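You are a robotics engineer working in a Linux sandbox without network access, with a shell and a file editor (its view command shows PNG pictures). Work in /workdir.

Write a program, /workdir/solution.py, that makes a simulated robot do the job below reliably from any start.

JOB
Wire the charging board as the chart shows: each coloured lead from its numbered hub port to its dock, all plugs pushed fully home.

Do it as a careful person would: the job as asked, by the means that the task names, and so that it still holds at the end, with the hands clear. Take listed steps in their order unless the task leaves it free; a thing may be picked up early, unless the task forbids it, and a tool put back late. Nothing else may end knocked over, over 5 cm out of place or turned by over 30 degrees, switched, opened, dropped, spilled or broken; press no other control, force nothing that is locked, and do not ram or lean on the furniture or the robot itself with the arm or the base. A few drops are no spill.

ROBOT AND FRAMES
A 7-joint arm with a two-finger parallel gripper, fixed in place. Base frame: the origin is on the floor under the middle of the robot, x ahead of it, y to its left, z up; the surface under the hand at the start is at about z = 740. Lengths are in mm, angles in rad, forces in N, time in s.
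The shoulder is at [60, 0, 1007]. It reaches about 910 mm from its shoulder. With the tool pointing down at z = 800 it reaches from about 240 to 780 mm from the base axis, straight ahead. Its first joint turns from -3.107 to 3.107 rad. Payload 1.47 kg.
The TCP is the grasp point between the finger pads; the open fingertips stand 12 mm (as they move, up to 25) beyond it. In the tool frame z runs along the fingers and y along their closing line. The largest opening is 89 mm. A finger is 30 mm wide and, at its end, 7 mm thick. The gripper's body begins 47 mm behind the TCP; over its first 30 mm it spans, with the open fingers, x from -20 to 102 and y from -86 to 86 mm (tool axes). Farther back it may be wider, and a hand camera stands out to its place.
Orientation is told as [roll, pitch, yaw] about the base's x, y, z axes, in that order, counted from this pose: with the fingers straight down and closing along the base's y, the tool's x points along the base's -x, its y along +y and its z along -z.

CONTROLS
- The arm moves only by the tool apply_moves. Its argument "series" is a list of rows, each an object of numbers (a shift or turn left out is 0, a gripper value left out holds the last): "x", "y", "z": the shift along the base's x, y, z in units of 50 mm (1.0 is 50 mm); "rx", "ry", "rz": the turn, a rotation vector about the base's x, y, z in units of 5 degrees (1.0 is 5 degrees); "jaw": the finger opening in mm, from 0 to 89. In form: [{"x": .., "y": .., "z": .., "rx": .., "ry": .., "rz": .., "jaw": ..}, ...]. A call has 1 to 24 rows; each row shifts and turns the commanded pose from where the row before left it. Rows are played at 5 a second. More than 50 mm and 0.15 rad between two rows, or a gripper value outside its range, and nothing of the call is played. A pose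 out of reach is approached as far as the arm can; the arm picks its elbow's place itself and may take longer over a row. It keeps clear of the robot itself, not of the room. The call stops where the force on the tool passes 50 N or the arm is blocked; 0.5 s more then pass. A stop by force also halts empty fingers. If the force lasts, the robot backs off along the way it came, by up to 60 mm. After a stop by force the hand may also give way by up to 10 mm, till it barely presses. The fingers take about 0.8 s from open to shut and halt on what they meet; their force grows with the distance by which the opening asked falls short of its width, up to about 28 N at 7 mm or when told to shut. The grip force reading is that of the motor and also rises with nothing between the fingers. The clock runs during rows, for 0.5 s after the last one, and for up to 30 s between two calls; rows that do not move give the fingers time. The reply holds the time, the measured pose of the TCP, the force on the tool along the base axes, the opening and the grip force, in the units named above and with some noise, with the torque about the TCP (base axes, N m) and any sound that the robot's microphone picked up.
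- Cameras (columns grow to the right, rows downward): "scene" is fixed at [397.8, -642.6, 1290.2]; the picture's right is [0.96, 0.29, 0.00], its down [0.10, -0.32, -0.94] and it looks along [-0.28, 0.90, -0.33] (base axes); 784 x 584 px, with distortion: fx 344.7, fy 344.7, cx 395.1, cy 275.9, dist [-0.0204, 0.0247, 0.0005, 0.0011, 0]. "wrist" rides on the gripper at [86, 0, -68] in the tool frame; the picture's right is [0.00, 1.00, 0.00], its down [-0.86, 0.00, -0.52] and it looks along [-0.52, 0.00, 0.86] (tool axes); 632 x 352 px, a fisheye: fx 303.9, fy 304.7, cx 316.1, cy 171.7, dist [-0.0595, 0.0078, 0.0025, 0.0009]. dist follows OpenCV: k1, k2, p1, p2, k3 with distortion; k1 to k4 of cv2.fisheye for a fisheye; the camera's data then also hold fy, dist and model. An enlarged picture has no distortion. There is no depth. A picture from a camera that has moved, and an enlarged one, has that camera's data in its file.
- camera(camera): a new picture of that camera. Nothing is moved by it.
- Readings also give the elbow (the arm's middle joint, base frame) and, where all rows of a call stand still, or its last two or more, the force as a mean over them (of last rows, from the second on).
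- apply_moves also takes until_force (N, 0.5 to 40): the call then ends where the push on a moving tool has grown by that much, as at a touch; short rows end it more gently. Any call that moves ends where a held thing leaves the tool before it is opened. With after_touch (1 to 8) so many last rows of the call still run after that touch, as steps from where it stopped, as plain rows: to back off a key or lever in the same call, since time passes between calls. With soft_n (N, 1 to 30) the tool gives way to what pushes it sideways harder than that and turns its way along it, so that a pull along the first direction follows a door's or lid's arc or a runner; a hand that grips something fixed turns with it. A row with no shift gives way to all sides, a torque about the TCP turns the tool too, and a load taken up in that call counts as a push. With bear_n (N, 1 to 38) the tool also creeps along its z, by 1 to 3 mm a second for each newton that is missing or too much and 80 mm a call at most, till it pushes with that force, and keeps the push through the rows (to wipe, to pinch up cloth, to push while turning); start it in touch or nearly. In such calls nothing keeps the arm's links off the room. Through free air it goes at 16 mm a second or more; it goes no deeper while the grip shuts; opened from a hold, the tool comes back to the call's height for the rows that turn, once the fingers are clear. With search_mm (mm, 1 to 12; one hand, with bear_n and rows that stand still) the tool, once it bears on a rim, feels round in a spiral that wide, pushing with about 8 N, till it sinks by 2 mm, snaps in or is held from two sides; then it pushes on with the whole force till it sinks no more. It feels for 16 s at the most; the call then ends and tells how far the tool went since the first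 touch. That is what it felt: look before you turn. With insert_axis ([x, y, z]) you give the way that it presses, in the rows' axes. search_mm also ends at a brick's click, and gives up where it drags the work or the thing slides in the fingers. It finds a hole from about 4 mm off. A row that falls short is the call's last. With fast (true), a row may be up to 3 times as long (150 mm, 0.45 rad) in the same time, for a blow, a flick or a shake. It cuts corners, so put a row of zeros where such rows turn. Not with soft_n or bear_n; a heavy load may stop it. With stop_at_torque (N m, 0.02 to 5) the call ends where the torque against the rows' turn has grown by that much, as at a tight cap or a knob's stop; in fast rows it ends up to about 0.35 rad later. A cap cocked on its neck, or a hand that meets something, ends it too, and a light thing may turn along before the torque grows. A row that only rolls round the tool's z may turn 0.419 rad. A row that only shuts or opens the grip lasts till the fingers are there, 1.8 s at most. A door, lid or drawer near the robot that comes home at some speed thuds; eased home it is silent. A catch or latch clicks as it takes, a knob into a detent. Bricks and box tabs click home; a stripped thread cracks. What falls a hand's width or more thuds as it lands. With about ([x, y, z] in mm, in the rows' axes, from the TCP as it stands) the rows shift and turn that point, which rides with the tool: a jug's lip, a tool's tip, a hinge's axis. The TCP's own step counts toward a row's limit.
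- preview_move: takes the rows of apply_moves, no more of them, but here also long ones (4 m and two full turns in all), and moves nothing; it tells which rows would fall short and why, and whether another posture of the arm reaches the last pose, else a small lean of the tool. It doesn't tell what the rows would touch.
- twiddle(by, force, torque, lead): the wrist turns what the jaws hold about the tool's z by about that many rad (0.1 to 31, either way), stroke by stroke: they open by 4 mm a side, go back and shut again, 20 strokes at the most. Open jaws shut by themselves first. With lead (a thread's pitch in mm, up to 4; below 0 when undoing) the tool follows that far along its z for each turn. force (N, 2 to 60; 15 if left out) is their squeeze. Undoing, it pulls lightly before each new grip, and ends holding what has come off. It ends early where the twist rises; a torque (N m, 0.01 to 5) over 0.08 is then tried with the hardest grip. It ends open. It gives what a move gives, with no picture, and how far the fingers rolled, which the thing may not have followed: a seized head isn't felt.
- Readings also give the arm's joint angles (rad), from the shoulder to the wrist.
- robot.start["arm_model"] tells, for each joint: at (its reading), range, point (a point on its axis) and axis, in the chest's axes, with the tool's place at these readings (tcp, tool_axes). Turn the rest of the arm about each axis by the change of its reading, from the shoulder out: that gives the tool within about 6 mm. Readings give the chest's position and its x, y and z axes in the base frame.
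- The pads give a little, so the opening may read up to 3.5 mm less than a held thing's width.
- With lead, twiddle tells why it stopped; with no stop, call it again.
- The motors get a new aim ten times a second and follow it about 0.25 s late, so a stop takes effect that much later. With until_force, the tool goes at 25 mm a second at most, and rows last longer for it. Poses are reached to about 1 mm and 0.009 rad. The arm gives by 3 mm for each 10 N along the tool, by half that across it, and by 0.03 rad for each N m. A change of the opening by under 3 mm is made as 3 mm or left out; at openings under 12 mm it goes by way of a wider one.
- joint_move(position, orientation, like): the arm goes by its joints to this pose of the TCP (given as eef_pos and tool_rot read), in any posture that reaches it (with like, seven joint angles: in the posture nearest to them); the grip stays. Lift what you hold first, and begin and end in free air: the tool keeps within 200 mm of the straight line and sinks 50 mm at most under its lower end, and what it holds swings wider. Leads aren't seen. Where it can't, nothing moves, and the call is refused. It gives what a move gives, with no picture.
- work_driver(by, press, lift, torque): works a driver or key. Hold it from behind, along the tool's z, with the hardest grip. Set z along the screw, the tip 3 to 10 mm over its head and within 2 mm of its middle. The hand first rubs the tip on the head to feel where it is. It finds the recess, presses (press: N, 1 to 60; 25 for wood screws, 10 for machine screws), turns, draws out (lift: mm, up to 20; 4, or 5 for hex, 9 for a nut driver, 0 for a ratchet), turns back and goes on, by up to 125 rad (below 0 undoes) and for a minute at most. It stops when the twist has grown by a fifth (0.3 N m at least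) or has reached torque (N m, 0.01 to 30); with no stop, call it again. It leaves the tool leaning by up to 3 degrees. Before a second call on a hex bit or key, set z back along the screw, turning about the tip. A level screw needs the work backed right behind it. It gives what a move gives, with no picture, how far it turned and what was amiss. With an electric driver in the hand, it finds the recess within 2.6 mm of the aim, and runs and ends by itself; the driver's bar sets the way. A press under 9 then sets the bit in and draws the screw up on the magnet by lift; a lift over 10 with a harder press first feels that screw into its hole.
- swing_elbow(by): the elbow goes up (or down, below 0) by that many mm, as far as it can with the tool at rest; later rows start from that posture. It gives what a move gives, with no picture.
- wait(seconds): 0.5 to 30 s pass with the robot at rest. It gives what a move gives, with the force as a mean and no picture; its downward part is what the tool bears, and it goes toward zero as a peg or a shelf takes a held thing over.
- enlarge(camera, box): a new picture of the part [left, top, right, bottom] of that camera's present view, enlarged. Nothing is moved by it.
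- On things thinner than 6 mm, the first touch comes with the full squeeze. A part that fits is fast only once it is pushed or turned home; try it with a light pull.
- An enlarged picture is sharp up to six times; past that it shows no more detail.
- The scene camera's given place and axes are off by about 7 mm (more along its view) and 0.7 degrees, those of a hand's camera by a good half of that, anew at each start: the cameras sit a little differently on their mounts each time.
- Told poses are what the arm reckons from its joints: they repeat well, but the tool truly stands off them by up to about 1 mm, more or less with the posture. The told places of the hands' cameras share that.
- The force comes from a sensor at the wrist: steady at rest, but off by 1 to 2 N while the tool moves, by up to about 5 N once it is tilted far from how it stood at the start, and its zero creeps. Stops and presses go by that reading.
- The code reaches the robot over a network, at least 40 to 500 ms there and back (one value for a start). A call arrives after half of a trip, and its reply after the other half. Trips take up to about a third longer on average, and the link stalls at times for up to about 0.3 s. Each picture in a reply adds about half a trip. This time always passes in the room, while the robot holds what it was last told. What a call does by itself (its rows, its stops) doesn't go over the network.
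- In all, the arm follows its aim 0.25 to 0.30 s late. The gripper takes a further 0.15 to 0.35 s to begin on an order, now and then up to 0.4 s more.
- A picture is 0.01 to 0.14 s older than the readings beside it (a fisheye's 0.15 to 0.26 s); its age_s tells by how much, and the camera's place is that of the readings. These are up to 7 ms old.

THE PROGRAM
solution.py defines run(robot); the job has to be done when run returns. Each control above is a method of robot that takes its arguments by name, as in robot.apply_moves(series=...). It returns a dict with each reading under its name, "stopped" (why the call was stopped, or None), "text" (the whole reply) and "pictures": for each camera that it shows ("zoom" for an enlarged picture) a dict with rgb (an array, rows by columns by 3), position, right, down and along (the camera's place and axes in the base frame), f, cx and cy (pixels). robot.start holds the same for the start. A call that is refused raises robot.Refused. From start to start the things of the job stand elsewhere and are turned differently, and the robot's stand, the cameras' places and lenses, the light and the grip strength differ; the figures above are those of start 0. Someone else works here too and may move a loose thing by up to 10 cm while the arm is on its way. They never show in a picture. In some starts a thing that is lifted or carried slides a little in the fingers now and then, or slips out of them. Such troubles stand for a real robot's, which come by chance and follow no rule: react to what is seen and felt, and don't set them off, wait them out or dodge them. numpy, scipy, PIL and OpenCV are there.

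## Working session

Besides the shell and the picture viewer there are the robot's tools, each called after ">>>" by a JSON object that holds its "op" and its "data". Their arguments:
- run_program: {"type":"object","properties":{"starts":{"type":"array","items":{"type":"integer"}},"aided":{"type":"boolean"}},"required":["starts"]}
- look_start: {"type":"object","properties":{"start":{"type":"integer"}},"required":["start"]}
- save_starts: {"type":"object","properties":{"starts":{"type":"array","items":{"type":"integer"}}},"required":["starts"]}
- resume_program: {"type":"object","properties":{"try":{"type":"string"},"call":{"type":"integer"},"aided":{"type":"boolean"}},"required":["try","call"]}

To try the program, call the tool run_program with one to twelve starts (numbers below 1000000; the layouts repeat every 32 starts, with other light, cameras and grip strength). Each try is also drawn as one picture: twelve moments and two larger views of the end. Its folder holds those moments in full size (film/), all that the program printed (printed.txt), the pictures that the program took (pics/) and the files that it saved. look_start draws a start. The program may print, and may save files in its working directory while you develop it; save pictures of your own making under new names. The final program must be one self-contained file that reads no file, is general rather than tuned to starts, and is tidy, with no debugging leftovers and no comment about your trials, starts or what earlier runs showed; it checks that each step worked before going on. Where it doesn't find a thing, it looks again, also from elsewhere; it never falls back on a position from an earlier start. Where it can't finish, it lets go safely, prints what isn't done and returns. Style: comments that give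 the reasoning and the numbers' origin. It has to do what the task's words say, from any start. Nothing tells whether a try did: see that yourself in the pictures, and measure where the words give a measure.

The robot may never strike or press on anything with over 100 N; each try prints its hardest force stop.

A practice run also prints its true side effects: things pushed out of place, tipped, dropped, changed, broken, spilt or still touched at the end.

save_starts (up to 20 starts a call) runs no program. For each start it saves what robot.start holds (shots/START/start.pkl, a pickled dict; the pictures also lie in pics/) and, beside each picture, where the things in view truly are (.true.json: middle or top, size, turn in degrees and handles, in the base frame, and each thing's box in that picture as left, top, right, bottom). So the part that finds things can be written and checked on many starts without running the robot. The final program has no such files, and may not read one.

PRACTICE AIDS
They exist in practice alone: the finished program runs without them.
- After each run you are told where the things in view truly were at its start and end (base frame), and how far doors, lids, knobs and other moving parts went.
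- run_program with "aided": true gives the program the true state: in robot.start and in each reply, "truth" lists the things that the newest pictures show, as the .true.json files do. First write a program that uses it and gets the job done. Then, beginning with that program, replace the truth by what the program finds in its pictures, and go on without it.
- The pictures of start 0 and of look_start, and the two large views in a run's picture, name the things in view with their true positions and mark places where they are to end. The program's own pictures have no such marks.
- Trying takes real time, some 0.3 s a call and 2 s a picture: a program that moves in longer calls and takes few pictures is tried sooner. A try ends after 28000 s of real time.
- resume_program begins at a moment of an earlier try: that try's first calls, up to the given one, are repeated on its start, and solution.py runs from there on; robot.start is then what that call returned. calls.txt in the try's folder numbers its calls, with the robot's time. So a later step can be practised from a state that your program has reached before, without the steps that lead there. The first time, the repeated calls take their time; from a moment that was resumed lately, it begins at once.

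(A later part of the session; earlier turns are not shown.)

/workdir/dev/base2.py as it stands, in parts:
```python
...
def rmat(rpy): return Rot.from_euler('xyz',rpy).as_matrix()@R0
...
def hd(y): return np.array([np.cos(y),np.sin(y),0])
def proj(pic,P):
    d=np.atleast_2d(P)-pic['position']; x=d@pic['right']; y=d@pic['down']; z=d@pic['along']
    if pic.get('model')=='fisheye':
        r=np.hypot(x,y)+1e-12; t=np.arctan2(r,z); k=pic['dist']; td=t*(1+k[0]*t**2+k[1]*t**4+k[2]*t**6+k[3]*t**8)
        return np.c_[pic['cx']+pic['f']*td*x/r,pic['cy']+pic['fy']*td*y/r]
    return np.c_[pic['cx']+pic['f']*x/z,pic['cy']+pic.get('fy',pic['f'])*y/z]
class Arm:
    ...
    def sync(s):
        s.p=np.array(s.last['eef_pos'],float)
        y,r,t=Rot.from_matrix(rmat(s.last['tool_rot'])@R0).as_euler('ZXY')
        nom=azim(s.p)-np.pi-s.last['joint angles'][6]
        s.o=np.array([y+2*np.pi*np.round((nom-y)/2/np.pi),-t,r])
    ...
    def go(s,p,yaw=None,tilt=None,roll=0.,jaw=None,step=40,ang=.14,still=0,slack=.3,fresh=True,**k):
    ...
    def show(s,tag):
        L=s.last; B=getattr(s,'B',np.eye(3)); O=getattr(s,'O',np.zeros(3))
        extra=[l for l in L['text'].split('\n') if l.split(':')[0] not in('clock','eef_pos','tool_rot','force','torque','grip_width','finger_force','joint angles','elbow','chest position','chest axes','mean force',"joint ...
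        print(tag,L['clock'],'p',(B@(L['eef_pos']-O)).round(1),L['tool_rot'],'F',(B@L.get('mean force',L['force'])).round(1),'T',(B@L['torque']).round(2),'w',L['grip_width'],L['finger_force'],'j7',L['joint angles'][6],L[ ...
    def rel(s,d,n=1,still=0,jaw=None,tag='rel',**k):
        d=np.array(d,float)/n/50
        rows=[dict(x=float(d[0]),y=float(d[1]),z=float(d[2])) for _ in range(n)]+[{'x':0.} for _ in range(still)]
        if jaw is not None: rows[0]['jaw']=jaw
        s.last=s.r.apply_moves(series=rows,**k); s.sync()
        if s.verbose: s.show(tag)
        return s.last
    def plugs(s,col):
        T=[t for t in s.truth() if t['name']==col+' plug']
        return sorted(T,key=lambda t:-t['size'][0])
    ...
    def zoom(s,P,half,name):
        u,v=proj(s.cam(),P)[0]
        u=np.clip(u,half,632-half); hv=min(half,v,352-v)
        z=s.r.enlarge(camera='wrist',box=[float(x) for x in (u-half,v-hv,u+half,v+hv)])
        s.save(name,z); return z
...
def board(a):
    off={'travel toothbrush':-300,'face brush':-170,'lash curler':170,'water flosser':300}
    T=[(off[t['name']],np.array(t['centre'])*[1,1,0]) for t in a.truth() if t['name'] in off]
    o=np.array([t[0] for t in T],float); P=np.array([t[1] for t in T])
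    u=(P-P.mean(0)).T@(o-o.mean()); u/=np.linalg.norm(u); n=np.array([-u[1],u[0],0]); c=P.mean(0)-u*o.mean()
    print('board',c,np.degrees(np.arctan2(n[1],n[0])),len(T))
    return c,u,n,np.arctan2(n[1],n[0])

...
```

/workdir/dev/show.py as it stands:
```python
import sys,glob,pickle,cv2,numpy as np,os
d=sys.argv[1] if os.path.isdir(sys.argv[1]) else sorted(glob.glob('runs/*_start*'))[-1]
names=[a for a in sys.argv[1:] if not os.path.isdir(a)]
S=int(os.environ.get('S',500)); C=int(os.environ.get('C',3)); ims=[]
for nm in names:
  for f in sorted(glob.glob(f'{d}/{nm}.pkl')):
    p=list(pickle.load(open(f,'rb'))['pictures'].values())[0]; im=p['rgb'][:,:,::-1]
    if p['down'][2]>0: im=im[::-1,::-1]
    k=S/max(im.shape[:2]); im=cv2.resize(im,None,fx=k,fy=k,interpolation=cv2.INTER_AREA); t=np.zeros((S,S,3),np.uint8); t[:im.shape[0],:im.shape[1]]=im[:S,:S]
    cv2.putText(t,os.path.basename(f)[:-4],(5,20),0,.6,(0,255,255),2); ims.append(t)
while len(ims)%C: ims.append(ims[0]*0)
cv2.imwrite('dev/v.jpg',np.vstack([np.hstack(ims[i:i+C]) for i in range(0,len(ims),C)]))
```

```bash
cd /workdir; python3 dev/show.py in; tail -32 runs/010_start0/calls.txt | head -24 | tr '\n' ';'; cat dev/base2.py > solution.py; cat >> solution.py <<'E'
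def run(robot):
    a=Arm(robot)
    yaw=.7310; n=hd(yaw); u=hd(yaw-np.pi/2); c=np.array([471.51,391.45,780])
    S=c-u*60
    a.B=np.array([u,n,Z]); a.O=S+Z*22.6
    for i in range(12):
        a.rel(n*1.5,1,still=2)
        if abs(a.last['mean force']@n)>35: break
    print(*map(pl,a.plugs('blue')))
    a.zoom(a.p-Z*20,100,'in')
    for i in range(20):
        a.rel(-n*2,1,still=2)
        if (a.p-a.O)@n<-28: break
    print(*map(pl,a.plugs('blue')))
E
```

```text
64 106.1 s apply_moves;65 107.3 s apply_moves;66 110.3 s apply_moves;67 111.5 s apply_moves;68 112.6 s apply_moves;69 113.7 s apply_moves;70 117.3 s apply_moves;71 118.5 s apply_moves;72 119.6 s apply_moves;73 120.7 s apply_moves;74 124.3 s apply_moves;75 125.5 s apply_moves;76 126.7 s apply_moves;77 127.8 s apply_moves;78 131.5 s apply_moves;79 132.6 s apply_moves;80 133.8 s apply_moves;81 134.9 s apply_moves;82 138.0 s apply_moves;83 139.4 s apply_moves;84 140.7 s apply_moves;85 142.1 s apply_moves;86 143.5 s apply_moves;87 144.8 s apply_moves;
```

>>> {"op": "resume_program", "data": {"try": "runs/010_start0", "call": 72, "aided": true}}

```text
start 0: the program ran to its end; ended at 149 s after 23 calls; force stops 0; side effects: ch blue lead a is still touched; picture: runs/011_start0/film.png
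truly, at the start (base frame, mm): blue lead middle [528.0, 60.0, 743.0]; blue plug middle [402.0, 128.0, 745.0], turned 54.0 degrees; blue plug middle [454.0, 152.0, 745.0], turned 61.0 degrees; orange lead middle [287.0, 382.0, 743.0]; orange plug middle [340.0, 255.0, 745.0], turned -118.0 degrees; orange plug middle [368.0, 308.0, 746.0], turned -118.0 degrees; green lead middle [96.0, 504.0, 743.0]; green plug middle [193.0, 412.0, 745.0], turned -121.0 degrees; green plug middle [224.0, 464.0, 746.0], turned -121.0 degrees; red lead middle [548.0, 169.0, 744.0]; red plug middle [477.0, 269.0, 745.0], turned 18.0 degrees; red plug middle [525.0, 308.0, 745.0], turned 18.0 degrees; face brush middle [401.0, 556.0, 853.0], turned -48.0 degrees; travel toothbrush middle [316.0, 655.0, 915.0], turned -48.0 degrees
truly, at the end (base frame, mm): blue lead middle [362.0, 250.0, 752.0]; blue plug middle [413.0, 421.0, 777.0], turned -48.0 degrees; blue plug middle [467.0, 246.0, 745.0], turned -19.0 degrees; orange lead middle [287.0, 382.0, 743.0]; orange plug middle [340.0, 255.0, 745.0], turned -118.0 degrees; orange plug middle [368.0, 308.0, 746.0], turned -118.0 degrees; green lead middle [96.0, 504.0, 743.0]; green plug middle [193.0, 412.0, 745.0], turned -121.0 degrees; green plug middle [224.0, 464.0, 746.0], turned -121.0 degrees; red lead middle [464.0, 186.0, 743.0]; red plug middle [497.0, 311.0, 745.0], turned -11.0 degrees; red plug middle [526.0, 297.0, 745.0], turned -12.0 degrees; face brush middle [401.0, 556.0, 853.0], turned -48.0 degrees; wiring chart middle [635.0, 546.0, 873.0], turned -42.0 degrees; lash curler middle [630.0, 306.0, 864.0], turned -48.0 degrees; travel toothbrush middle [316.0, 655.0, 915.0], turned -48.0 degrees
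229.2
rel 122.2 p [ -0.3 -29.6  -2.7] [-0.005, -0.002, 0.736] F [ 0.3  0.1 -0.2] T [-0.04  0.08  0.  ] w 16.8 28.0 j7 2.937 1228.0
rel 123.6 p [ -0.6 -28.1  -2.5] [-0.005, -0.002, 0.736] F [ 0.3  0.  -0.1] T [-0.03  0.04  0.01] w 16.8 27.8 j7 2.937 1226.9
rel 125.0 p [ -0.3 -27.8  -2.6] [-0.005, 0.0, 0.736] F [-0.1 -2.5  0.3] T [-0.05  0.   -0.01] w 16.8 27.5 j7 2.937 1225.8
rel 126.4 p [ -0.4 -27.8  -2.9] [-0.005, 0.004, 0.737] F [ 0.4 -6.3  1.6] T [-0.07  0.04 -0.03] w 16.8 28.7 j7 2.939 1226.1
rel 127.7 p [ -0.3 -27.9  -3.5] [-0.005, 0.009, 0.735] F [  0.7 -10.9   3.3] T [-0.18 -0.02 -0.06] w 16.8 27.8 j7 2.941 1224.9
rel 129.1 p [ -0.2 -27.8  -3.4] [0.0, 0.012, 0.733] F [  0.2 -12.4   3.6] T [-0.2   0.02 -0.05] w 16.8 28.2 j7 2.937 1225.0
rel 130.4 p [ -0.3 -27.8  -3.4] [-0.002, 0.016, 0.733] F [  0.6 -15.3   4.9] T [-0.22 -0.02 -0.06] w 16.8 27.6 j7 2.939 1224.2
rel 131.8 p [ -0.2 -27.5  -3.7] [0.0, 0.019, 0.733] F [ -0.3 -19.3   6.5] T [-0.28 -0.02 -0.08] w 16.8 28.2 j7 2.939 1223.0
rel 133.2 p [ -0.3 -27.2  -4.8] [-0.002, 0.023, 0.733] F [  0.4 -22.3   7.1] T [-0.33  0.02 -0.06] w 16.8 27.7 j7 2.939 1221.9
rel 134.5 p [ -0.4 -27.1  -4.8] [-0.001, 0.028, 0.733] F [  1.1 -25.7   8.3] T [-0.36  0.02 -0.04] w 16.8 28.1 j7 2.941 1221.9
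rel 136.1 p [ -0.3 -27.1  -4.8] [-0.001, 0.03, 0.733] F [  0.8 -27.7   9.1] T [-0.38  0.04 -0.06] w 16.8 28.0 j7 2.941 1222.0
17.0 [414.0, 421.0, 775.0] yaw -48.0 tilt 86 z [769.0, 782.0] 13.0 [467.0, 246.0, 745.0] yaw -19.0 tilt 88 z [740.0, 751.0]
rel 139.2 p [ -0.3 -27.1  -5. ] [-0.001, 0.028, 0.733] F [  1.1 -25.7   8.1] T [-0.36  0.04 -0.04] w 16.8 28.4 j7 2.941 1222.0
rel 140.6 p [ -0.3 -27.2  -5.1] [-0.002, 0.022, 0.733] F [  0.8 -20.1   5.6] T [-0.29  0.02 -0.05] w 16.8 27.6 j7 2.939 1222.9
rel 141.9 p [ -0.4 -27.3  -5.3] [-0.002, 0.017, 0.733] F [  0.7 -14.2   2.8] T [-0.22  0.02 -0.03] w 16.8 28.4 j7 2.939 1222.8
rel 143.2 p [ -0.4 -27.3  -5. ] [0.0, 0.014, 0.733] F [  0.1 -11.1   1.4] T [-0.23  0.04 -0.05] w 16.8 27.8 j7 2.937 1224.0
rel 144.6 p [ -0.4 -27.5  -4.4] [0.0, 0.01, 0.735] F [ 0.3 -5.8 -1.7] T [-0.19  0.07 -0.02] w 16.8 27.8 j7 2.936 1224.8
rel 145.9 p [ -0.5 -27.6  -3.8] [-0.002, 0.004, 0.735] F [ 0.5 -3.1 -1. ] T [-0.13  0.01 -0.01] w 16.8 28.0 j7 2.937 1226.1
rel 147.3 p [ -1.1 -28.8  -2.6] [0.0, -0.002, 0.735] F [0.3 0.  0.1] T [-0.04  0.03  0.01] w 16.8 27.7 j7 2.937 1226.9
17.0 [413.0, 421.0, 777.0] yaw -48.0 tilt 88 z [772.0, 783.0] 13.0 [467.0, 246.0, 745.0] yaw -19.0 tilt 88 z [740.0, 751.0]
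```

```bash
cd /workdir; cat dev/base2.py > solution.py; cat >> solution.py <<'E'
def run(robot):
    a=Arm(robot)
    yaw=.7310; n=hd(yaw); u=hd(yaw-np.pi/2); c=np.array([471.51,391.45,780])
    S=c-u*60
    a.B=np.array([u,n,Z]); a.O=S+Z*22.6
    a.show('start')
    for F in (8,15,22,30):
        a.rel(n*0,1,still=14,bear_n=F,insert_axis=list(map(float,n)),tag=f'bear{F}')
        print(*map(pl,a.plugs('blue')))
    a.zoom(a.p-Z*20,100,'in')
    for i in range(20):
        a.rel(-n*2,1,still=2)
        if (a.p-a.O)@n<-28: break
    print(*map(pl,a.plugs('blue')))
    for du,dz in((2,0),(0,-2)):
        a.go(a.O-n*30+u*du+Z*dz,yaw,0,still=1,slack=.5)
        a.go(a.O-n*30+u*du+Z*dz,yaw,0,still=1,slack=.5)
        a.rel(n*0,1,still=4,bear_n=25,insert_axis=list(map(float,n)),search_mm=4,tag='search')
        print(*map(pl,a.plugs('blue')))
        a.rel(-n*30,10,still=2)
        print(*map(pl,a.plugs('blue')))
E
```

```text
(no output)
```

>>> {"op": "resume_program", "data": {"try": "runs/010_start0", "call": 82, "aided": true}}

```text
start 0: the program ran to its end; ended at 205 s after 36 calls; force stops 0; side effects: ch blue lead a is still touched; picture: runs/012_start0/film.png
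truly, at the start (base frame, mm): blue lead middle [528.0, 60.0, 743.0]; blue plug middle [402.0, 128.0, 745.0], turned 54.0 degrees; blue plug middle [454.0, 152.0, 745.0], turned 61.0 degrees; orange lead middle [287.0, 382.0, 743.0]; orange plug middle [340.0, 255.0, 745.0], turned -118.0 degrees; orange plug middle [368.0, 308.0, 746.0], turned -118.0 degrees; green lead middle [96.0, 504.0, 743.0]; green plug middle [193.0, 412.0, 745.0], turned -121.0 degrees; green plug middle [224.0, 464.0, 746.0], turned -121.0 degrees; red lead middle [548.0, 169.0, 744.0]; red plug middle [477.0, 269.0, 745.0], turned 18.0 degrees; red plug middle [525.0, 308.0, 745.0], turned 18.0 degrees; face brush middle [401.0, 556.0, 853.0], turned -48.0 degrees; travel toothbrush middle [316.0, 655.0, 915.0], turned -48.0 degrees
truly, at the end (base frame, mm): blue lead middle [353.0, 243.0, 752.0]; blue plug middle [400.0, 407.0, 780.0], turned -48.0 degrees; blue plug middle [468.0, 247.0, 745.0], turned -20.0 degrees; orange lead middle [287.0, 382.0, 743.0]; orange plug middle [340.0, 255.0, 745.0], turned -118.0 degrees; orange plug middle [368.0, 308.0, 746.0], turned -118.0 degrees; green lead middle [96.0, 504.0, 743.0]; green plug middle [193.0, 412.0, 745.0], turned -121.0 degrees; green plug middle [224.0, 464.0, 746.0], turned -121.0 degrees; red lead middle [462.0, 188.0, 743.0]; red plug middle [499.0, 312.0, 745.0], turned -13.0 degrees; red plug middle [526.0, 297.0, 745.0], turned -13.0 degrees; face brush middle [401.0, 556.0, 853.0], turned -48.0 degrees; lash curler middle [630.0, 306.0, 864.0], turned -48.0 degrees; wiring chart middle [635.0, 546.0, 873.0], turned -42.0 degrees; travel toothbrush middle [316.0, 655.0, 915.0], turned -48.0 degrees
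7.3 j7 2.946 1223.0
rel 172.4 p [  0.3 -18.2  -1.7] [-0.004, -0.01, 0.728] F [  0.   14.9 -10.9] T [0.05 0.05 0.02] w 16.8 27.5 j7 2.944 1223.0
rel 173.8 p [  0.2 -21.8  -1.8] [-0.005, -0.007, 0.728] F [  0.2  13.7 -10. ] T [-0.07  0.12  0.01] w 16.8 27.9 j7 2.946 1225.3
rel 175.1 p [  0.6 -27.7   0.4] [-0.003, -0.002, 0.728] F [ 0.4  0.3 -0.6] T [-0.01  0.02  0.01] w 16.8 28.0 j7 2.95 1228.1 heard: pop
rel 176.5 p [  0.1 -29.1   0.2] [-0.003, -0.002, 0.728] F [0.1 0.1 0.2] T [-0.03  0.03  0.01] w 16.8 27.8 j7 2.951 1228.9
17.0 [413.0, 420.0, 781.0] yaw -48.0 tilt 92 z [775.0, 787.0] 13.0 [467.0, 246.0, 745.0] yaw -19.0 tilt 88 z [740.0, 751.0]
go 178.9 p [  1.9 -30.4  -0.2] [-0.003, -0.002, 0.728] F [0.1 0.1 0. ] T [-0.02  0.01  0.01] w 16.8 27.5 j7 2.946 1230.1
go 180.0 p [  2.  -30.3  -0.4] [0.0, 0.005, 0.737] F [0.4 0.2 0. ] T [-0.04  0.04  0.  ] w 16.8 28.3 j7 2.937 1228.9
search 185.8 p [  0.3 -15.5   0.4] [-0.002, 0.101, 0.73] F [ 0.5 -9.7  2. ] T [-0.01  0.08 -0.01] w 16.8 28.5 j7 2.962 1209.0 the tool went since the first touch: [6.8, 8.6, 1.6] heard: snap stopped in row 5: it sank and bears again, or is held from two sides; the commanded pose is now the measured one
17.0 [421.0, 427.0, 781.0] yaw -48.0 tilt 87 z [775.0, 787.0] 13.0 [468.0, 247.0, 745.0] yaw -20.0 tilt 88 z [740.0, 751.0]
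rel 190.2 p [  0.8 -44.8   0.6] [-0.002, 0.101, 0.731] F [0.4 0.1 0.1] T [-0.05  0.05 -0.01] w 16.8 27.3 j7 2.967 1226.9 heard: pop
17.0 [400.0, 407.0, 781.0] yaw -48.0 tilt 87 z [775.0, 787.0] 13.0 [468.0, 247.0, 745.0] yaw -20.0 tilt 88 z [740.0, 751.0]
go 192.5 p [ -0.3 -30.3  -1.8] [-0.002, 0.0, 0.731] F [-0.1 -0.   0.2] T [-0.01 -0.03  0.01] w 16.8 28.2 j7 2.95 1229.0
go 193.6 p [ -0.2 -30.4  -1.9] [-0.002, 0.002, 0.731] F [-0.1 -0.1  0. ] T [ 0.01 -0.03  0.01] w 16.8 27.5 j7 2.95 1229.1
search 199.2 p [  0.4 -15.5   0. ] [0.009, 0.096, 0.733] F [-0.  -9.5  2.6] T [-0.04  0.01 -0.01] w 16.8 27.8 j7 2.955 1210.1 the tool went since the first touch: [7.0, 5.4, 1.9] heard: snap stopped in row 5: it sank and bears again, or is held from two sides; the commanded pose is now the measured one
17.0 [421.0, 427.0, 781.0] yaw -48.0 tilt 88 z [775.0, 786.0] 13.0 [468.0, 247.0, 745.0] yaw -20.0 tilt 88 z [740.0, 751.0]
rel 203.6 p [  0.8 -44.7  -0.5] [0.009, 0.091, 0.735] F [0.5 0.2 0.2] T [-0.02  0.05  0.  ] w 16.8 28.6 j7 2.957 1228.9 heard: pop
17.0 [400.0, 407.0, 780.0] yaw -48.0 tilt 88 z [774.0, 786.0] 13.0 [468.0, 247.0, 745.0] yaw -20.0 tilt 88 z [740.0, 751.0]
```

```bash
cd /workdir; ls runs; cut -c1-230 runs/012_start0/printed.txt | head -24; python3 dev/show.py runs/012_start0 in
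```

```text
002_start1
004_start0
005_start20
006_start2
007_start2
008_start0
008_start4
008_start9
009_start0
010_start0
011_start0
012_start0
start 138.0 p [  0.3 -27.9   1. ] [-0.005, -0.003, 0.728] F [ 0.2 -0.3  0.8] T [-0.01  0.02  0.01] w 16.8 27.8 j7 2.948 1228.0 stopped in row 12: the force on the tool changed by as much as was asked; the commanded pose now lies o
bear8 141.8 p [  0.5 -25.2   0.8] [-0.004, 0.003, 0.728] F [ 0.4 -7.6  5. ] T [-0.05  0.07 -0.01] w 16.8 28.5 j7 2.948 1225.9
17.0 [417.0, 423.0, 781.0] yaw -48.0 tilt 87 z [775.0, 787.0] 13.0 [467.0, 246.0, 745.0] yaw -19.0 tilt 88 z [740.0, 751.0]
bear15 146.7 p [  0.2 -18.8   0.8] [-0.003, 0.009, 0.73] F [  0.2 -13.    7.3] T [-0.14  0.03  0.06] w 16.8 27.8 j7 2.946 1221.9 heard: snap
17.0 [421.0, 427.0, 781.0] yaw -48.0 tilt 87 z [775.0, 787.0] 13.0 [467.0, 246.0, 745.0] yaw -19.0 tilt 88 z [740.0, 751.0]
bear22 151.7 p [  0.2 -18.4   0.4] [-0.005, 0.016, 0.73] F [  1.5 -21.7  11.2] T [-0.21  0.03  0.05] w 16.8 28.7 j7 2.948 1220.1
17.0 [421.0, 427.0, 781.0] yaw -48.0 tilt 88 z [775.0, 786.0] 13.0 [467.0, 246.0, 745.0] yaw -19.0 tilt 88 z [740.0, 751.0]
bear30 156.8 p [  0.4 -17.   -0.7] [-0.004, 0.033, 0.73] F [  1.  -28.9  11.6] T [-0.51  0.05  0.05] w 16.8 27.7 j7 2.95 1217.1
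17.0 [421.0, 427.0, 780.0] yaw -48.0 tilt 90 z [775.0, 785.0] 13.0 [467.0, 246.0, 745.0] yaw -19.0 tilt 88 z [740.0, 751.0]
rel 160.0 p [  0.4 -17.   -0.7] [-0.004, 0.031, 0.73] F [  1.2 -27.7  11.1] T [-0.48  0.05  0.05] w 16.8 27.9 j7 2.95 1217.1
rel 161.3 p [  0.4 -17.1  -0.8] [-0.004, 0.026, 0.73] F [  1.1 -22.4   8.6] T [-0.43  0.03  0.03] w 16.8 27.9 j7 2.95 1218.0
rel 162.7 p [  0.4 -17.2  -0.9] [-0.004, 0.021, 0.73] F [  1.1 -17.1   6.3] T [-0.37  0.07  0.02] w 16.8 27.7 j7 2.948 1218.8
rel 164.1 p [  0.4 -17.4  -1.1] [-0.005, 0.014, 0.729] F [  0.9 -12.2   4.3] T [-0.26  0.04  0.03] w 16.8 27.9 j7 2.948 1219.0
rel 165.6 p [  0.4 -17.5  -1.1] [-0.005, 0.012, 0.73] F [ 1.2 -9.7  3.4] T [-0.21  0.05  0.05] w 16.8 27.6 j7 2.948 1220.1
rel 166.9 p [  0.4 -17.6  -1.2] [-0.005, 0.005, 0.729] F [ 0.8 -4.1  1. ] T [-0.15  0.03  0.05] w 16.8 27.7 j7 2.946 1221.2
rel 168.3 p [  0.3 -17.8  -1.5] [-0.005, 0.0, 0.729] F [ 0.5  0.8 -2.3] T [-0.07  0.03  0.05] w 16.8 27.6 j7 2.944 1221.9
rel 169.6 p [  0.4 -17.9  -1.5] [-0.003, -0.002, 0.729] F [-0.2  4.9 -6.4] T [-0.07  0.04  0.04] w 16.8 28.4 j7 2.944 1221.9
rel 171.0 p [  0.3 -18.   -1.6] [-0.005, -0.005, 0.729] F [ 0.4  9.  -8.3] T [-0.03  0.09  0.04] w 16.8 27.3 j7 2.946 1223.0
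rel 172.4 p [  0.3 -18.2  -1.7] [-0.004, -0.01, 0.728] F [  0.   14.9 -10.9] T [0.05 0.05 0.02] w 16.8 27.5 j7 2.944 1223.0
rel 173.8 p [  0.2 -21.8  -1.8] [-0.005, -0.007, 0.728] F [  0.2  13.7 -10. ] T [-0.07  0.12  0.01] w 16.8 27.9 j7 2.946 1225.3
rel 175.1 p [  0.6 -27.7   0.4] [-0.003, -0.002, 0.728] F [ 0.4  0.3 -0.6] T [-0.01  0.02  0.01] w 16.8 28.0 j7 2.95 1228.1 heard: pop
rel 176.5 p [  0.1 -29.1   0.2] [-0.003, -0.002, 0.728] F [0.1 0.1 0.2] T [-0.03  0.03  0.01] w 16.8 27.8 j7 2.951 1228.9
17.0 [413.0, 420.0, 781.0] yaw -48.0 tilt 92 z [775.0, 787.0] 13.0 [467.0, 246.0, 745.0] yaw -19.0 tilt 88 z [740.0, 751.0]
go 178.9 p [  1.9 -30.4  -0.2] [-0.003, -0.002, 0.728] F [0.1 0.1 0. ] T [-0.02  0.01  0.01] w 16.8 27.5 j7 2.946 1230.1
```

View /workdir/dev/v.jpg

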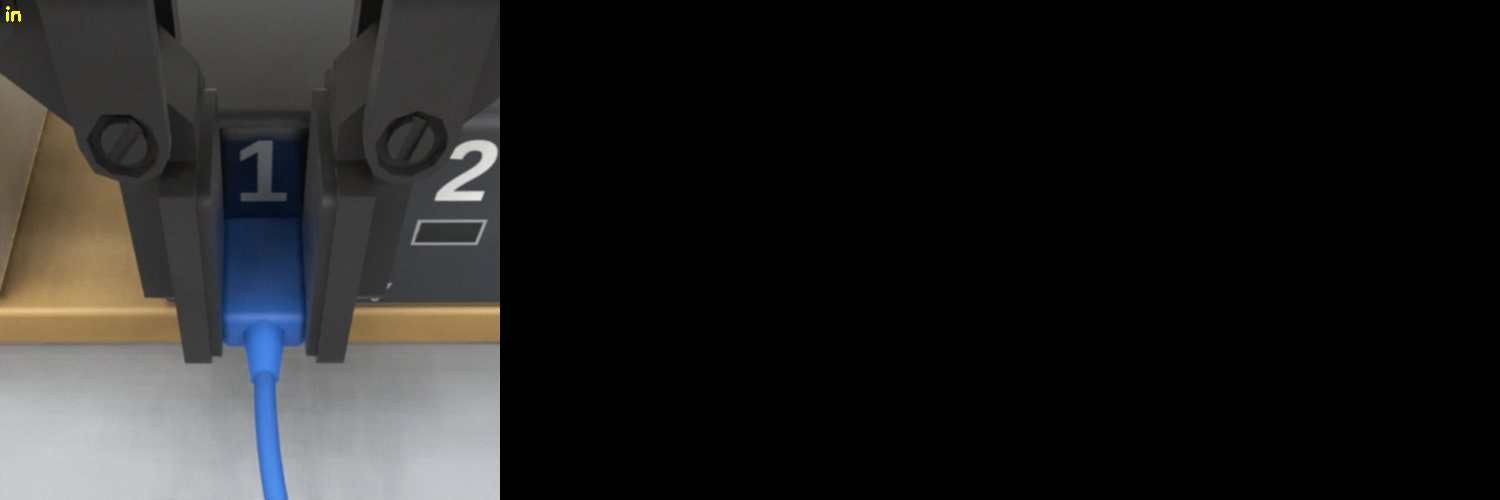

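```bash
cd /workdir; cat > dev/meas.py <<'E'
import glob,json
exec(open('dev/base2.py').read())
x=np.array([3.28,3.12,-3.81,-.28,-.43,.16]); yaw=.7310; n=hd(yaw); u=hd(yaw-np.pi/2); c=np.array([471.51,391.45,0])
def load(f):
    d=pickle.load(open(f,'rb')); pic=list(d['pictures'].values())[0]; R=rmat(d['state']['tool_rot']); dR=Rot.from_rotvec(R@x[3:6]/100).as_matrix()
    q=dict(pic); q['position']=pic['position']+R@x[:3]
    for a in('right','down','along'): q[a]=dR@pic[a]
    return q
def rect(pic,O,U,V,ar,br,s,g):
    a,b=np.meshgrid(np.arange(*ar,s),np.arange(*br,s)[::-1])
    uv=proj(pic,O+a.reshape(-1,1)*U+b.reshape(-1,1)*V).astype(np.float32).reshape(*a.shape,2)
    im=cv2.remap(pic['rgb'],uv[...,0],uv[...,1],cv2.INTER_LINEAR)[:,:,::-1].copy()
    for i in np.arange(np.ceil(ar[0]/g)*g,ar[1],g):
        for j in np.arange(np.ceil(br[0]/g)*g,br[1],g):
            cv2.circle(im,(int((i-ar[0])/s),im.shape[0]-1-int((j-br[0])/s)),2,(0,0,255) if i and j else (0,255,0),-1)
    return im
if __name__=='__main__':
    D='runs/008_start0/'
    r1=np.hstack([rect(load(D+'v00_-300.pkl'),c-u*300+Z*780,u,Z,(-60,60),(-45,45),.2,10),rect(load(D+'v11_0.pkl'),c+Z*780,u,Z,(-110,110),(-45,45),.2,10)])
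    t=load(D+'top.pkl'); r2=rect(t,c+Z*806,u,n,(-425,425),(-50,150),.5,50); r3=rect(t,c+Z*752,u,n,(-425,425),(-330,50),.5,50)
    cv2.imwrite('dev/v.jpg',np.vstack([r1,r2,r3]))
    print({t['foot_top_z'][0] for f in glob.glob('shots/*/pics/*true.json') for t in json.load(open(f))['things'] if 'foot_top_z' in t})
E
python3 dev/meas.py
```

```text
{739.0, 740.0, 806.0}
```

View /workdir/dev/v.jpg

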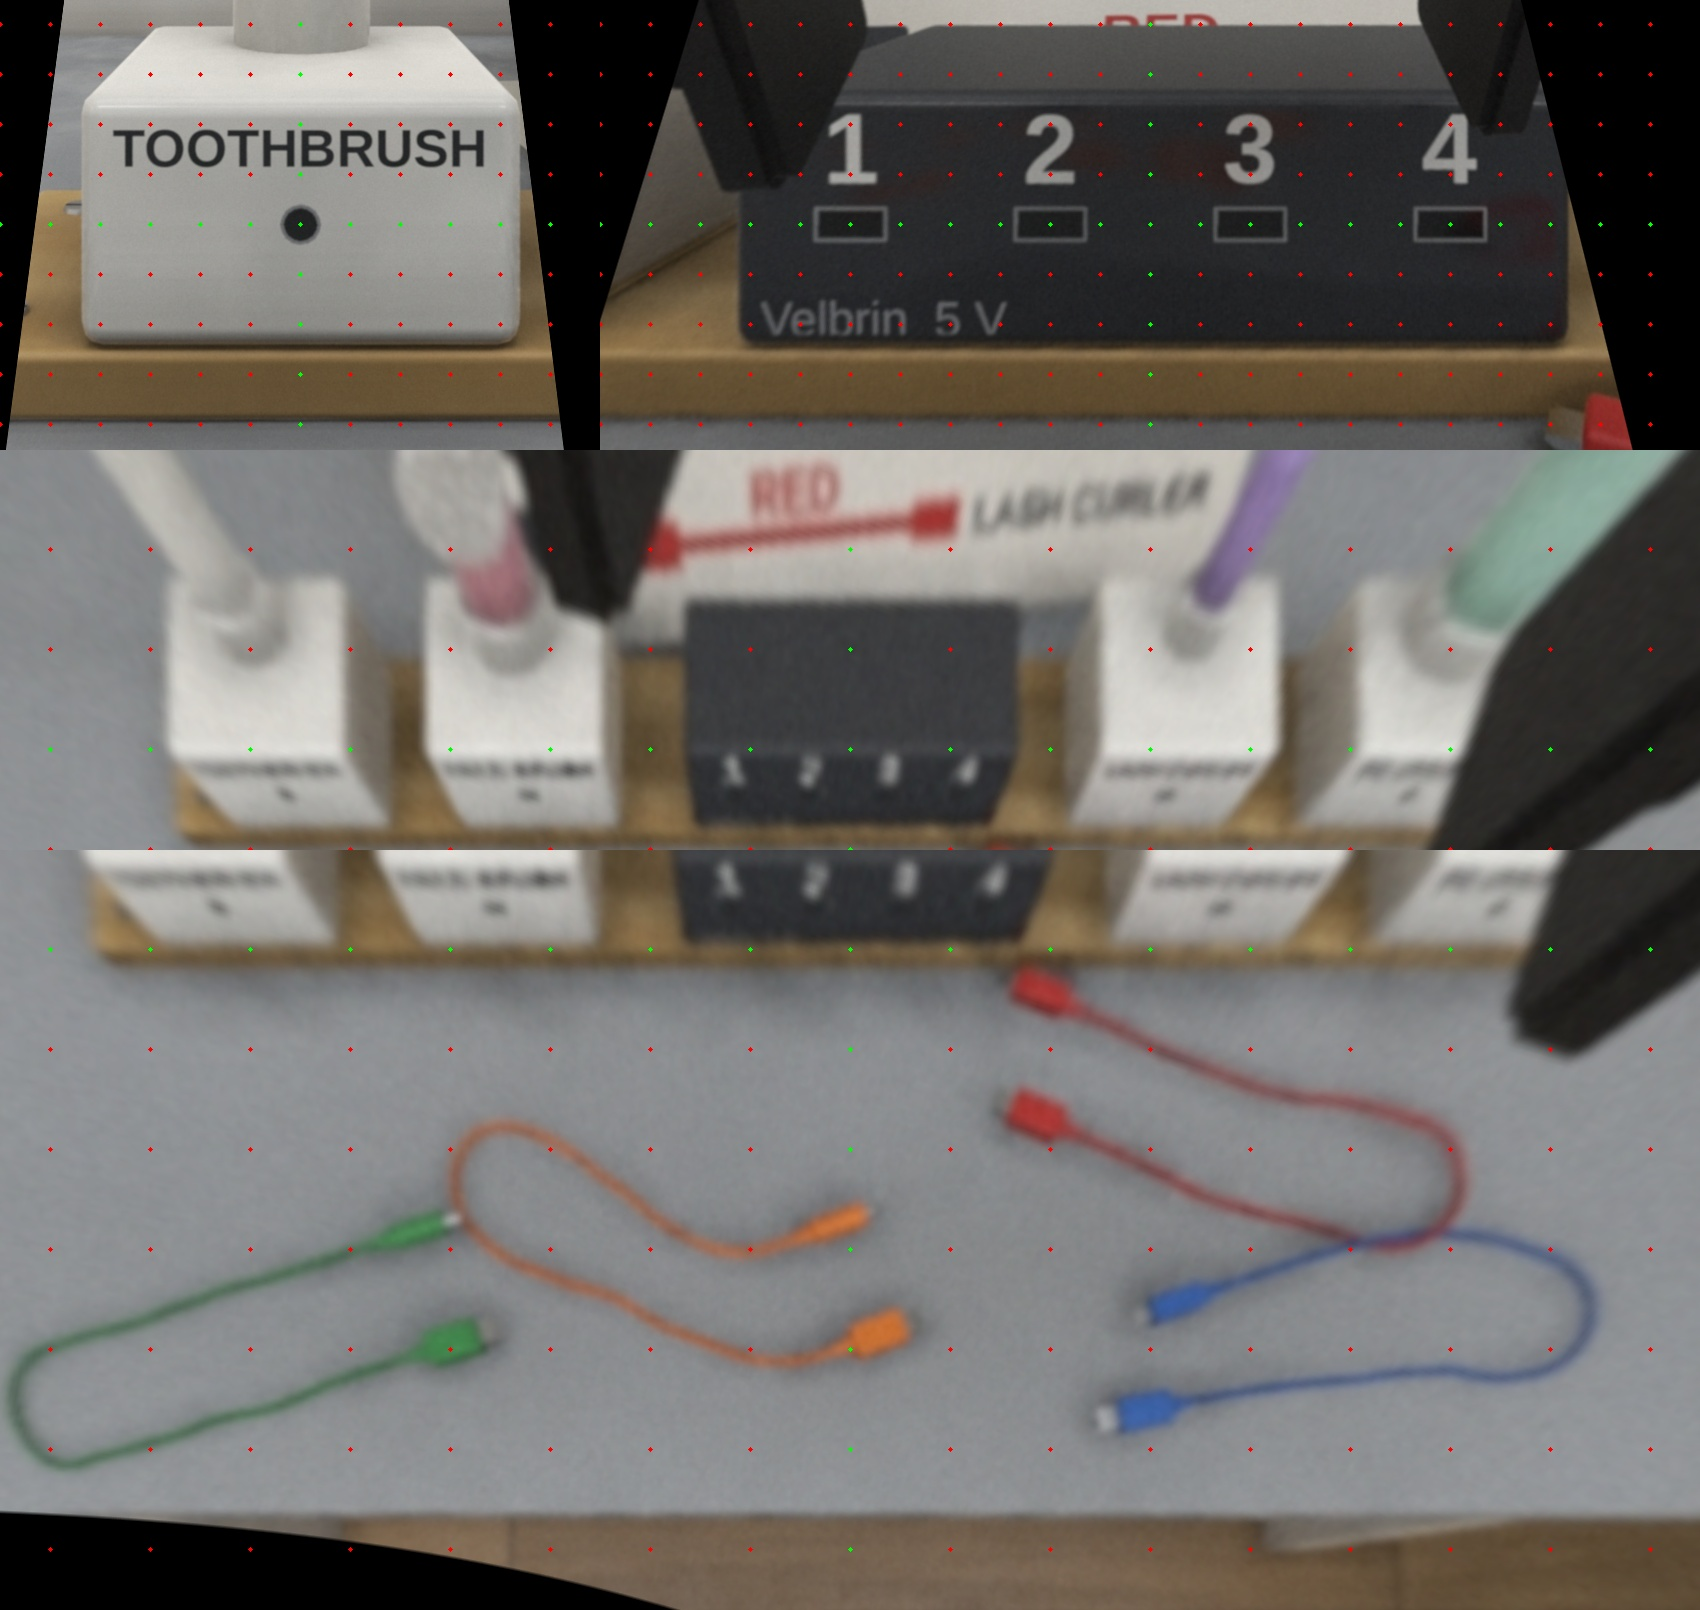

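```bash
mkdir -p /workdir/dev/src; cd /workdir; cat > dev/src/10_head.py <<'E'
"""Wire the charging board: each lead from its hub port to its dock."""
import cv2
import numpy as np
from scipy.optimize import least_squares
from scipy.spatial.transform import Rotation

UP = np.array([0.0, 0.0, 1.0])
TABLE = 740.0
SOCKET_Z = TABLE + 40
BOX_TOP = TABLE + 66
PLANK_TOP = TABLE + 14
PLANK_HALF = 378.0
PORTS = {1: -60.0, 2: -20.0, 3: 20.0, 4: 60.0}
DOCKS = {"toothbrush": -300.0, "face brush": -170.0, "lash curler": 170.0, "flosser": 300.0}
SHOULDER = np.array([60.0, 0.0, 1007.0])
TOOL_DOWN = np.diag([-1.0, 1.0, -1.0])
FINGERTIP = 25.2


class Trouble(Exception):
    """A step did not work; the text says what was seen or felt."""


def heading(yaw):
    return np.array([np.cos(yaw), np.sin(yaw), 0.0])


def bearing(point):
    return np.arctan2(point[1] - SHOULDER[1], point[0] - SHOULDER[0])


def wrap(angle):
    return (angle + np.pi) % (2 * np.pi) - np.pi


def attitude(yaw, rise=0.0, roll=0.0):
    """Axes (ahead, left, up) of a thing that heads along yaw with its nose raised by rise."""
    return Rotation.from_euler("ZXY", [yaw, roll, -rise]).as_matrix()


def at_height(point, z):
    return np.array([point[0], point[1], z], float)
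E
cat > dev/src/20_view.py <<'E'


class View:
    """A picture with its camera's geometry."""

    def __init__(self, picture, tool=np.eye(3), mount=np.zeros(6)):
        self.picture = picture
        self.rgb = picture["rgb"]
        self.tool = tool
        self.remount(mount)

    def remount(self, mount):
        """Correct the told camera by a shift (mm) and a turn (rad), both in tool axes."""
        told = np.array([self.picture[k] for k in ("right", "down", "along")])
        self.centre = self.picture["position"] + self.tool @ mount[:3]
        self.axes = Rotation.from_rotvec(self.tool @ mount[3:]).apply(told)

    def project(self, points):
        p = self.picture
        x, y, z = np.moveaxis((np.asarray(points) - self.centre) @ self.axes.T, -1, 0)
        r = np.hypot(x, y) + 1e-9
        angle = np.minimum(np.arctan2(r, z), 1.4)
        if p.get("model") == "fisheye":
            radius = angle * np.polyval(np.r_[p["dist"][::-1], 1], angle ** 2)
        else:
            radius = np.tan(angle)
        return np.stack([p["cx"] + p["f"] * radius * x / r,
                         p["cy"] + p.get("fy", p["f"]) * radius * y / r], -1)

    def sample(self, points, image=None):
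        """The picture (or a map of its size) at a grid of points; 0 where it ends."""
        uv = self.project(points).astype(np.float32)
        return cv2.remap(self.rgb if image is None else image, uv[..., 0], uv[..., 1], cv2.INTER_LINEAR)


def grid(origin, first, firsts, second, seconds):
    """Points of a plane: columns step along the first direction, rows along the second."""
    return origin + firsts[None, :, None] * first + seconds[:, None, None] * second


def span(low, high, step):
    return np.arange(low, high + step / 2, step)
E
cat > dev/src/30_hand.py <<'E'


class Hand:
    """The arm's moves and the wrist camera."""

    LAST_JOINT = 2.95

    def __init__(self, robot):
        self.robot = robot
        self.mount = np.zeros(6)
        self.heard = ""
        self.read(robot.start)
        told = View(robot.start["pictures"]["wrist"])
        self.lens = dict(told.picture, position=(told.centre - self.pos) @ self.tool,
                         **dict(zip(("right", "down", "along"), told.axes @ self.tool)))

    def read(self, reply):
        self.reply = reply
        self.pos = np.array(reply["eef_pos"], float)
        self.axes = Rotation.from_euler("xyz", reply["tool_rot"]).as_matrix()
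        self.tool = self.axes @ TOOL_DOWN
        yaw, self.roll, pitch = Rotation.from_matrix(self.axes).as_euler("ZXY")
        self.tilt = -pitch
        expected = bearing(self.pos) - np.pi - reply["joint angles"][6]
        self.yaw = expected + wrap(yaw - expected)
        self.force = np.array(reply.get("mean force", reply["force"]), float)
        self.width = reply["grip_width"]
        self.heard += " ".join(line for line in reply["text"].splitlines() if line.startswith("heard"))

    def play(self, steps, jaw=None, settle=0, **options):
        """Play rows of (shift in mm, turn in rad); True if nothing stopped them."""
        units = np.repeat([50.0, np.radians(5)], 3)
        steps = list(steps) + [np.zeros(6)] * settle
        rows = [dict(zip(("x", "y", "z", "rx", "ry", "rz"), map(float, s / units))) for s in steps]
        if jaw is not None:
            rows[0]["jaw"] = float(jaw)
        self.read(self.robot.apply_moves(series=rows, **options))
        return not self.reply["stopped"]

    def shift(self, by, rows=1, **options):
        return self.play([np.r_[np.asarray(by) / rows, 0, 0, 0]] * rows, **options)

    def set_jaw(self, opening, rows=4):
        self.play([], jaw=opening, settle=rows)

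    def overrun(self, pos, yaw):
        """How far the last joint would pass its range with the elbow upright."""
        return max(0.0, abs(bearing(pos) - np.pi - yaw) - self.LAST_JOINT)

    def unwound(self, pos, yaw, slack=0.0):
        """That heading, counted so that the last joint gets there: the nearest within slack."""
        options = self.yaw + wrap(yaw - self.yaw) + 2 * np.pi * np.array([0, -1, 1])
        return min(options, key=lambda y: (max(self.overrun(pos, y), slack), abs(y - self.yaw)))

    def move(self, pos, yaw=None, tilt=None, roll=0.0, step=40.0, slack=0.0, settle=1, **options):
        """Go straight to a pose; True if it was reached."""
        pos = np.asarray(pos, float)
        goal = np.array([self.yaw if yaw is None else self.unwound(pos, yaw, slack),
                         self.tilt if tilt is None else tilt, roll])
        for _ in range(6):
            now = np.array([self.yaw, self.tilt, self.roll])
            count = int(np.ceil(max(np.linalg.norm(pos - self.pos) / step, np.linalg.norm(goal - now) / 0.14, 1)))
            last = count + settle <= 24
            turns = [attitude(*(now + (goal - now) * k / count)) for k in range(min(count, 24 if last else 20) + 1)]
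            steps = [np.r_[(pos - self.pos) / count, Rotation.from_matrix(b @ a.T).as_rotvec()]
                     for a, b in zip(turns, turns[1:])]
            if not self.play(steps, settle=settle if last else 1, **options):
                return False
            if last:
                break
        return np.linalg.norm(pos - self.pos) < 6 and abs(goal[0] - self.yaw) < 0.05

    def look(self):
        return View(self.robot.camera(camera="wrist")["pictures"]["wrist"], self.tool, self.mount)

    def zoom(self, point, radius):
        """An enlarged picture of what lies within radius of a point."""
        lens = dict(self.lens, position=self.pos + self.tool @ self.lens["position"],
                    **{k: self.tool @ self.lens[k] for k in ("right", "down", "along")})
        view = View(lens, self.tool, self.mount)
        half = np.clip(lens["f"] * np.arctan(radius / np.linalg.norm(point - view.centre)), 50, 200)
        size = np.array(view.rgb.shape[1::-1])
        middle = np.clip(view.project(point), 20, size - 20)
        half = np.minimum(half, np.minimum(middle, size - middle))
        reply = self.robot.enlarge(camera="wrist", box=np.r_[middle - half, middle + half].tolist())
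        return View(reply["pictures"]["zoom"], self.tool, self.mount)
E
cat > dev/src/40_board.py <<'E'


class Board:
    """The board's frame: u to the right along it, n into its faces, from the hub's middle."""

    def __init__(self, x, y, yaw):
        self.yaw = yaw
        self.origin = np.array([x, y, 0.0])
        self.u, self.n = heading(yaw - np.pi / 2), heading(yaw)

    def point(self, u, n, z):
        return self.origin + u * self.u + n * self.n + z * UP

    def local(self, points):
        return (np.asarray(points) - self.origin) @ np.array([self.u, self.n, UP]).T

    def socket(self, u):
        return self.point(u, 0, SOCKET_Z)


def spot_board(views):
    """The board's rough pose and a score from 0 to 1, by its white, black and wooden parts."""
    step = 5.0
    xs = span(-900, 1000, step)
    layers = [(BOX_TOP, [(u, 40, 4, 36) for u in DOCKS.values()], "white", 0.3),
              (BOX_TOP, [(0, 78, 4, 70)], "black", 0.3),
              (PLANK_TOP - 5, [(u, 12, 0, 8) for u in (-360, -235, -105, 105, 235, 360)], "wood", 0.2),
              (SOCKET_Z, [(u, 40, -2, 2) for u in DOCKS.values()], "white", 0.1),
              (TABLE, [(0, 370, -45, -10)], "grey", 0.1)]
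    maps = []
    for z, _, kind, _ in layers:
        points = grid(z * UP, heading(0), xs, heading(np.pi / 2), xs)
        votes = [(v.sample(points, surface_map(v.rgb, kind)), v.sample(points).max(-1) > 0) for v in views]
        maps.append(sum(v for v, _ in votes) / np.maximum(sum(seen for _, seen in votes), 1).astype(np.float32))
    best = (-1.0, None)
    offsets = span(-400, 400, step)
    around = grid(np.zeros(3), heading(0), offsets, heading(np.pi / 2), offsets)
    for yaw in np.radians(np.arange(0, 360, 2)):
        u, n, _ = np.moveaxis(Board(0, 0, yaw).local(around), -1, 0)
        score = 0
        for seen, (_, patches, _, weight) in zip(maps, layers):
            kernel = sum((abs(u - middle) <= half) & (n >= near) & (n <= far) for middle, half, near, far in patches)
            score = score + weight * cv2.filter2D(seen, -1, kernel / kernel.sum(), borderType=cv2.BORDER_CONSTANT)
        score[points @ heading(yaw) < 300] = 0
        row, column = np.unravel_index(score.argmax(), score.shape)
        if score[row, column] > best[0]:
            best = (score[row, column], Board(xs[column], xs[row], yaw))
    return best


def surface_map(rgb, kind):
    hue, saturation, value = cv2.split(cv2.cvtColor(rgb.astype(np.float32) / 255, cv2.COLOR_RGB2HSV))
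    plain = (saturation < 0.25) & (value > 0.25)
    value = value / np.median(value[plain])
    return {"white": np.clip((value - 0.95) / 0.25, 0, 1) * (saturation < 0.3),
            "black": (value < 0.6) & (value > 0.05) & (saturation < 0.35),
            "wood": (abs(hue - 35) < 12) & (saturation > 0.35),
            "grey": plain & (abs(value - 0.9) < 0.3)}[kind].astype(np.float32)


def find_socket(view, board, u, reach):
    """The pixel of the socket expected at u, searched for within reach (mm), or None."""
    step = 0.125
    a, b = np.meshgrid(span(-8.5, 8.5, step), span(-5, 5, step))
    if u in PORTS.values():
        pattern = np.exp(-np.maximum(abs(a) - 7.1, abs(b) - 3.25) ** 2 / 0.4)
    elif abs(u) < 200:
        pattern = np.clip(2 * np.maximum(abs(a) - 5.0, abs(b) - 2.1), -1, 1)
    else:
        pattern = np.clip(2 * (np.hypot(a, b) - 3.6), -1, 1)
    face = grid(board.socket(u), board.u, span(-8.5 - reach, 8.5 + reach, step), UP, span(-5 - reach, 5 + reach, step))
    grey = cv2.cvtColor(view.sample(face), cv2.COLOR_RGB2GRAY).astype(np.float32)
    match = cv2.matchTemplate(grey, pattern.astype(np.float32), cv2.TM_CCOEFF_NORMED)
    _, score, _, (column, row) = cv2.minMaxLoc(match)
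    if score < (0.55 if u in PORTS.values() else 0.8):
        return None
    return view.project(face[row + a.shape[0] // 2, column + a.shape[1] // 2])


def fit_board(sightings, board):
    """The board's pose, the wrist camera's mounting error and the misfit (mm) of each sighting."""
    def misfit(x):
        guess, out = Board(*x[:3]), []
        for view, u, pixel in sightings:
            view.remount(x[3:])
            socket = guess.socket(u)
            out.extend((view.project(socket) - pixel) * np.linalg.norm(socket - view.centre) / view.picture["f"])
        prior = (x - start) / [30, 30, 0.1, 4, 4, 4, 0.007, 0.007, 0.007]
        return np.r_[out, 0.2 * prior]

    start = np.r_[board.origin[:2], board.yaw, np.zeros(6)]
    fit = least_squares(misfit, start, loss="soft_l1", f_scale=0.3, x_scale=[1, 1, .003, 1, 1, 1, .003, .003, .003])
    return Board(*fit.x[:3]), fit.x[3:], np.hypot(*fit.fun[:-9].reshape(-1, 2).T)
E
cat > dev/t_spot.py <<'E'
import glob,pickle,json,time
for f in sorted(glob.glob('dev/src/[1-4]*.py')): exec(open(f).read())
off={'travel toothbrush':-300,'face brush':-170,'lash curler':170,'water flosser':300}
for s in range(32):
    d=pickle.load(open(f'shots/{s}/start.pkl','rb')); T=None
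    for cam in('scene','wrist'):
        for t in json.load(open(f'shots/{s}/pics/000_{cam}.true.json'))['things']:
            if t['name'] in off:
                y=np.radians(t['yaw']+90); T=Board(*(np.array(t['centre'])-heading(y-np.pi/2)*off[t['name']]-heading(y)*60)[:2],y)
    out=[]
    for cams in(['wrist'],['scene']):
        t0=time.process_time(); sc,b=spot_board([View(d['pictures'][c]) for c in cams])
        out.append('%.2f '%sc+(str(np.r_[T.local(b.origin)[:2],np.degrees(wrap(b.yaw-T.yaw))].round()) if T else str(b.origin)))
    print(s,*out,round(time.process_time()-t0,1),sep=' | ')
E
python3 dev/t_spot.py
```

```text
0 | 0.97 [ 4. -6.  0.] | 0.89 [ 15. -23.   0.] | 4.5
1 | 0.72 [ -4. -14.   1.] | 0.89 [-15.   3.   1.] | 4.4
2 | 0.89 [ 2. -1.  0.] | 0.92 [-2.  9.  0.] | 4.2
3 | 0.97 [-1.  5.  0.] | 0.93 [-8.  5.  0.] | 4.4
4 | 0.95 [ 5. -0. -1.] | 0.95 [-15.  23.   1.] | 4.4
5 | 0.61 [ 0.  7. -1.] | 0.82 [ 7.  6. -1.] | 4.6
6 | 0.81 [ 1. -2.  0.] | 0.84 [ 10. -29.   0.] | 4.3
7 | 0.77 [ 2.  5. -1.] | 0.88 [  3. -17.  -1.] | 4.2
8 | 0.83 [380. 445.   0.] | 0.86 [380. 445.   0.] | 4.3
9 | 0.95 [-7.  1. -1.] | 0.95 [-7. 22.  1.] | 4.4
10 | 0.72 [ 2. -3. -1.] | 0.89 [ 33. -22.  -1.] | 4.5
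11 | 0.97 [ 4.  7. -1.] | 0.95 [14. 18. -1.] | 4.3
12 | 0.89 [ 1. -4.  0.] | 0.83 [-9. -0.  0.] | 4.4
13 | 0.87 [-2.  4.  0.] | 0.94 [-16.  11.   0.] | 4.8
14 | 0.94 [ 5. -1.  0.] | 0.83 [0. 9. 0.] | 4.5
15 | 0.86 [-3.  6. -1.] | 0.89 [ 1. 17. -1.] | 4.5
16 | 0.63 [-3.  2.  1.] | 0.78 [15. -1.  1.] | 4.4
17 | 0.97 [-1. -1.  0.] | 0.91 [-7. 23.  0.] | 4.6
18 | 0.62 [ 7. -7.  1.] | 0.94 [-0. -7. -1.] | 4.8
19 | 0.93 [-2.  2. -1.] | 0.91 [-5. 13. -1.] | 4.7
20 | 0.81 [ 6. 10. -2.] | 0.92 [-5. -0.  0.] | 4.5
21 | 0.93 [-1. -2.  0.] | 0.83 [-8.  5. -2.] | 4.6
22 | 0.82 [485. 450.   0.] | 0.88 [490. 445.   0.] | 4.9
23 | 0.67 [-6. 10.  0.] | 0.85 [-13.  17.   2.] | 4.7
24 | 0.94 [-6.  6. -1.] | 0.84 [-16.  11.  -1.] | 4.8
25 | 0.75 [3. 4. 0.] | 0.90 [13.  7.  0.] | 4.9
26 | 0.88 [1. 1. 0.] | 0.92 [  8. -20.   0.] | 4.8
27 | 0.97 [7. 1. 0.] | 0.83 [6. 8. 0.] | 4.8
28 | 0.96 [ 1. -7.  0.] | 0.90 [-16.  -3.   0.] | 4.9
29 | 0.74 [ 5. -4. -1.] | 0.86 [-2. -3. -1.] | 5.0
30 | 0.88 [575. 385.   0.] | 0.92 [565. 390.   0.] | 5.1
31 | 0.64 [ 4.  2. -1.] | 0.92 [11.  2. -1.] | 5.2
```

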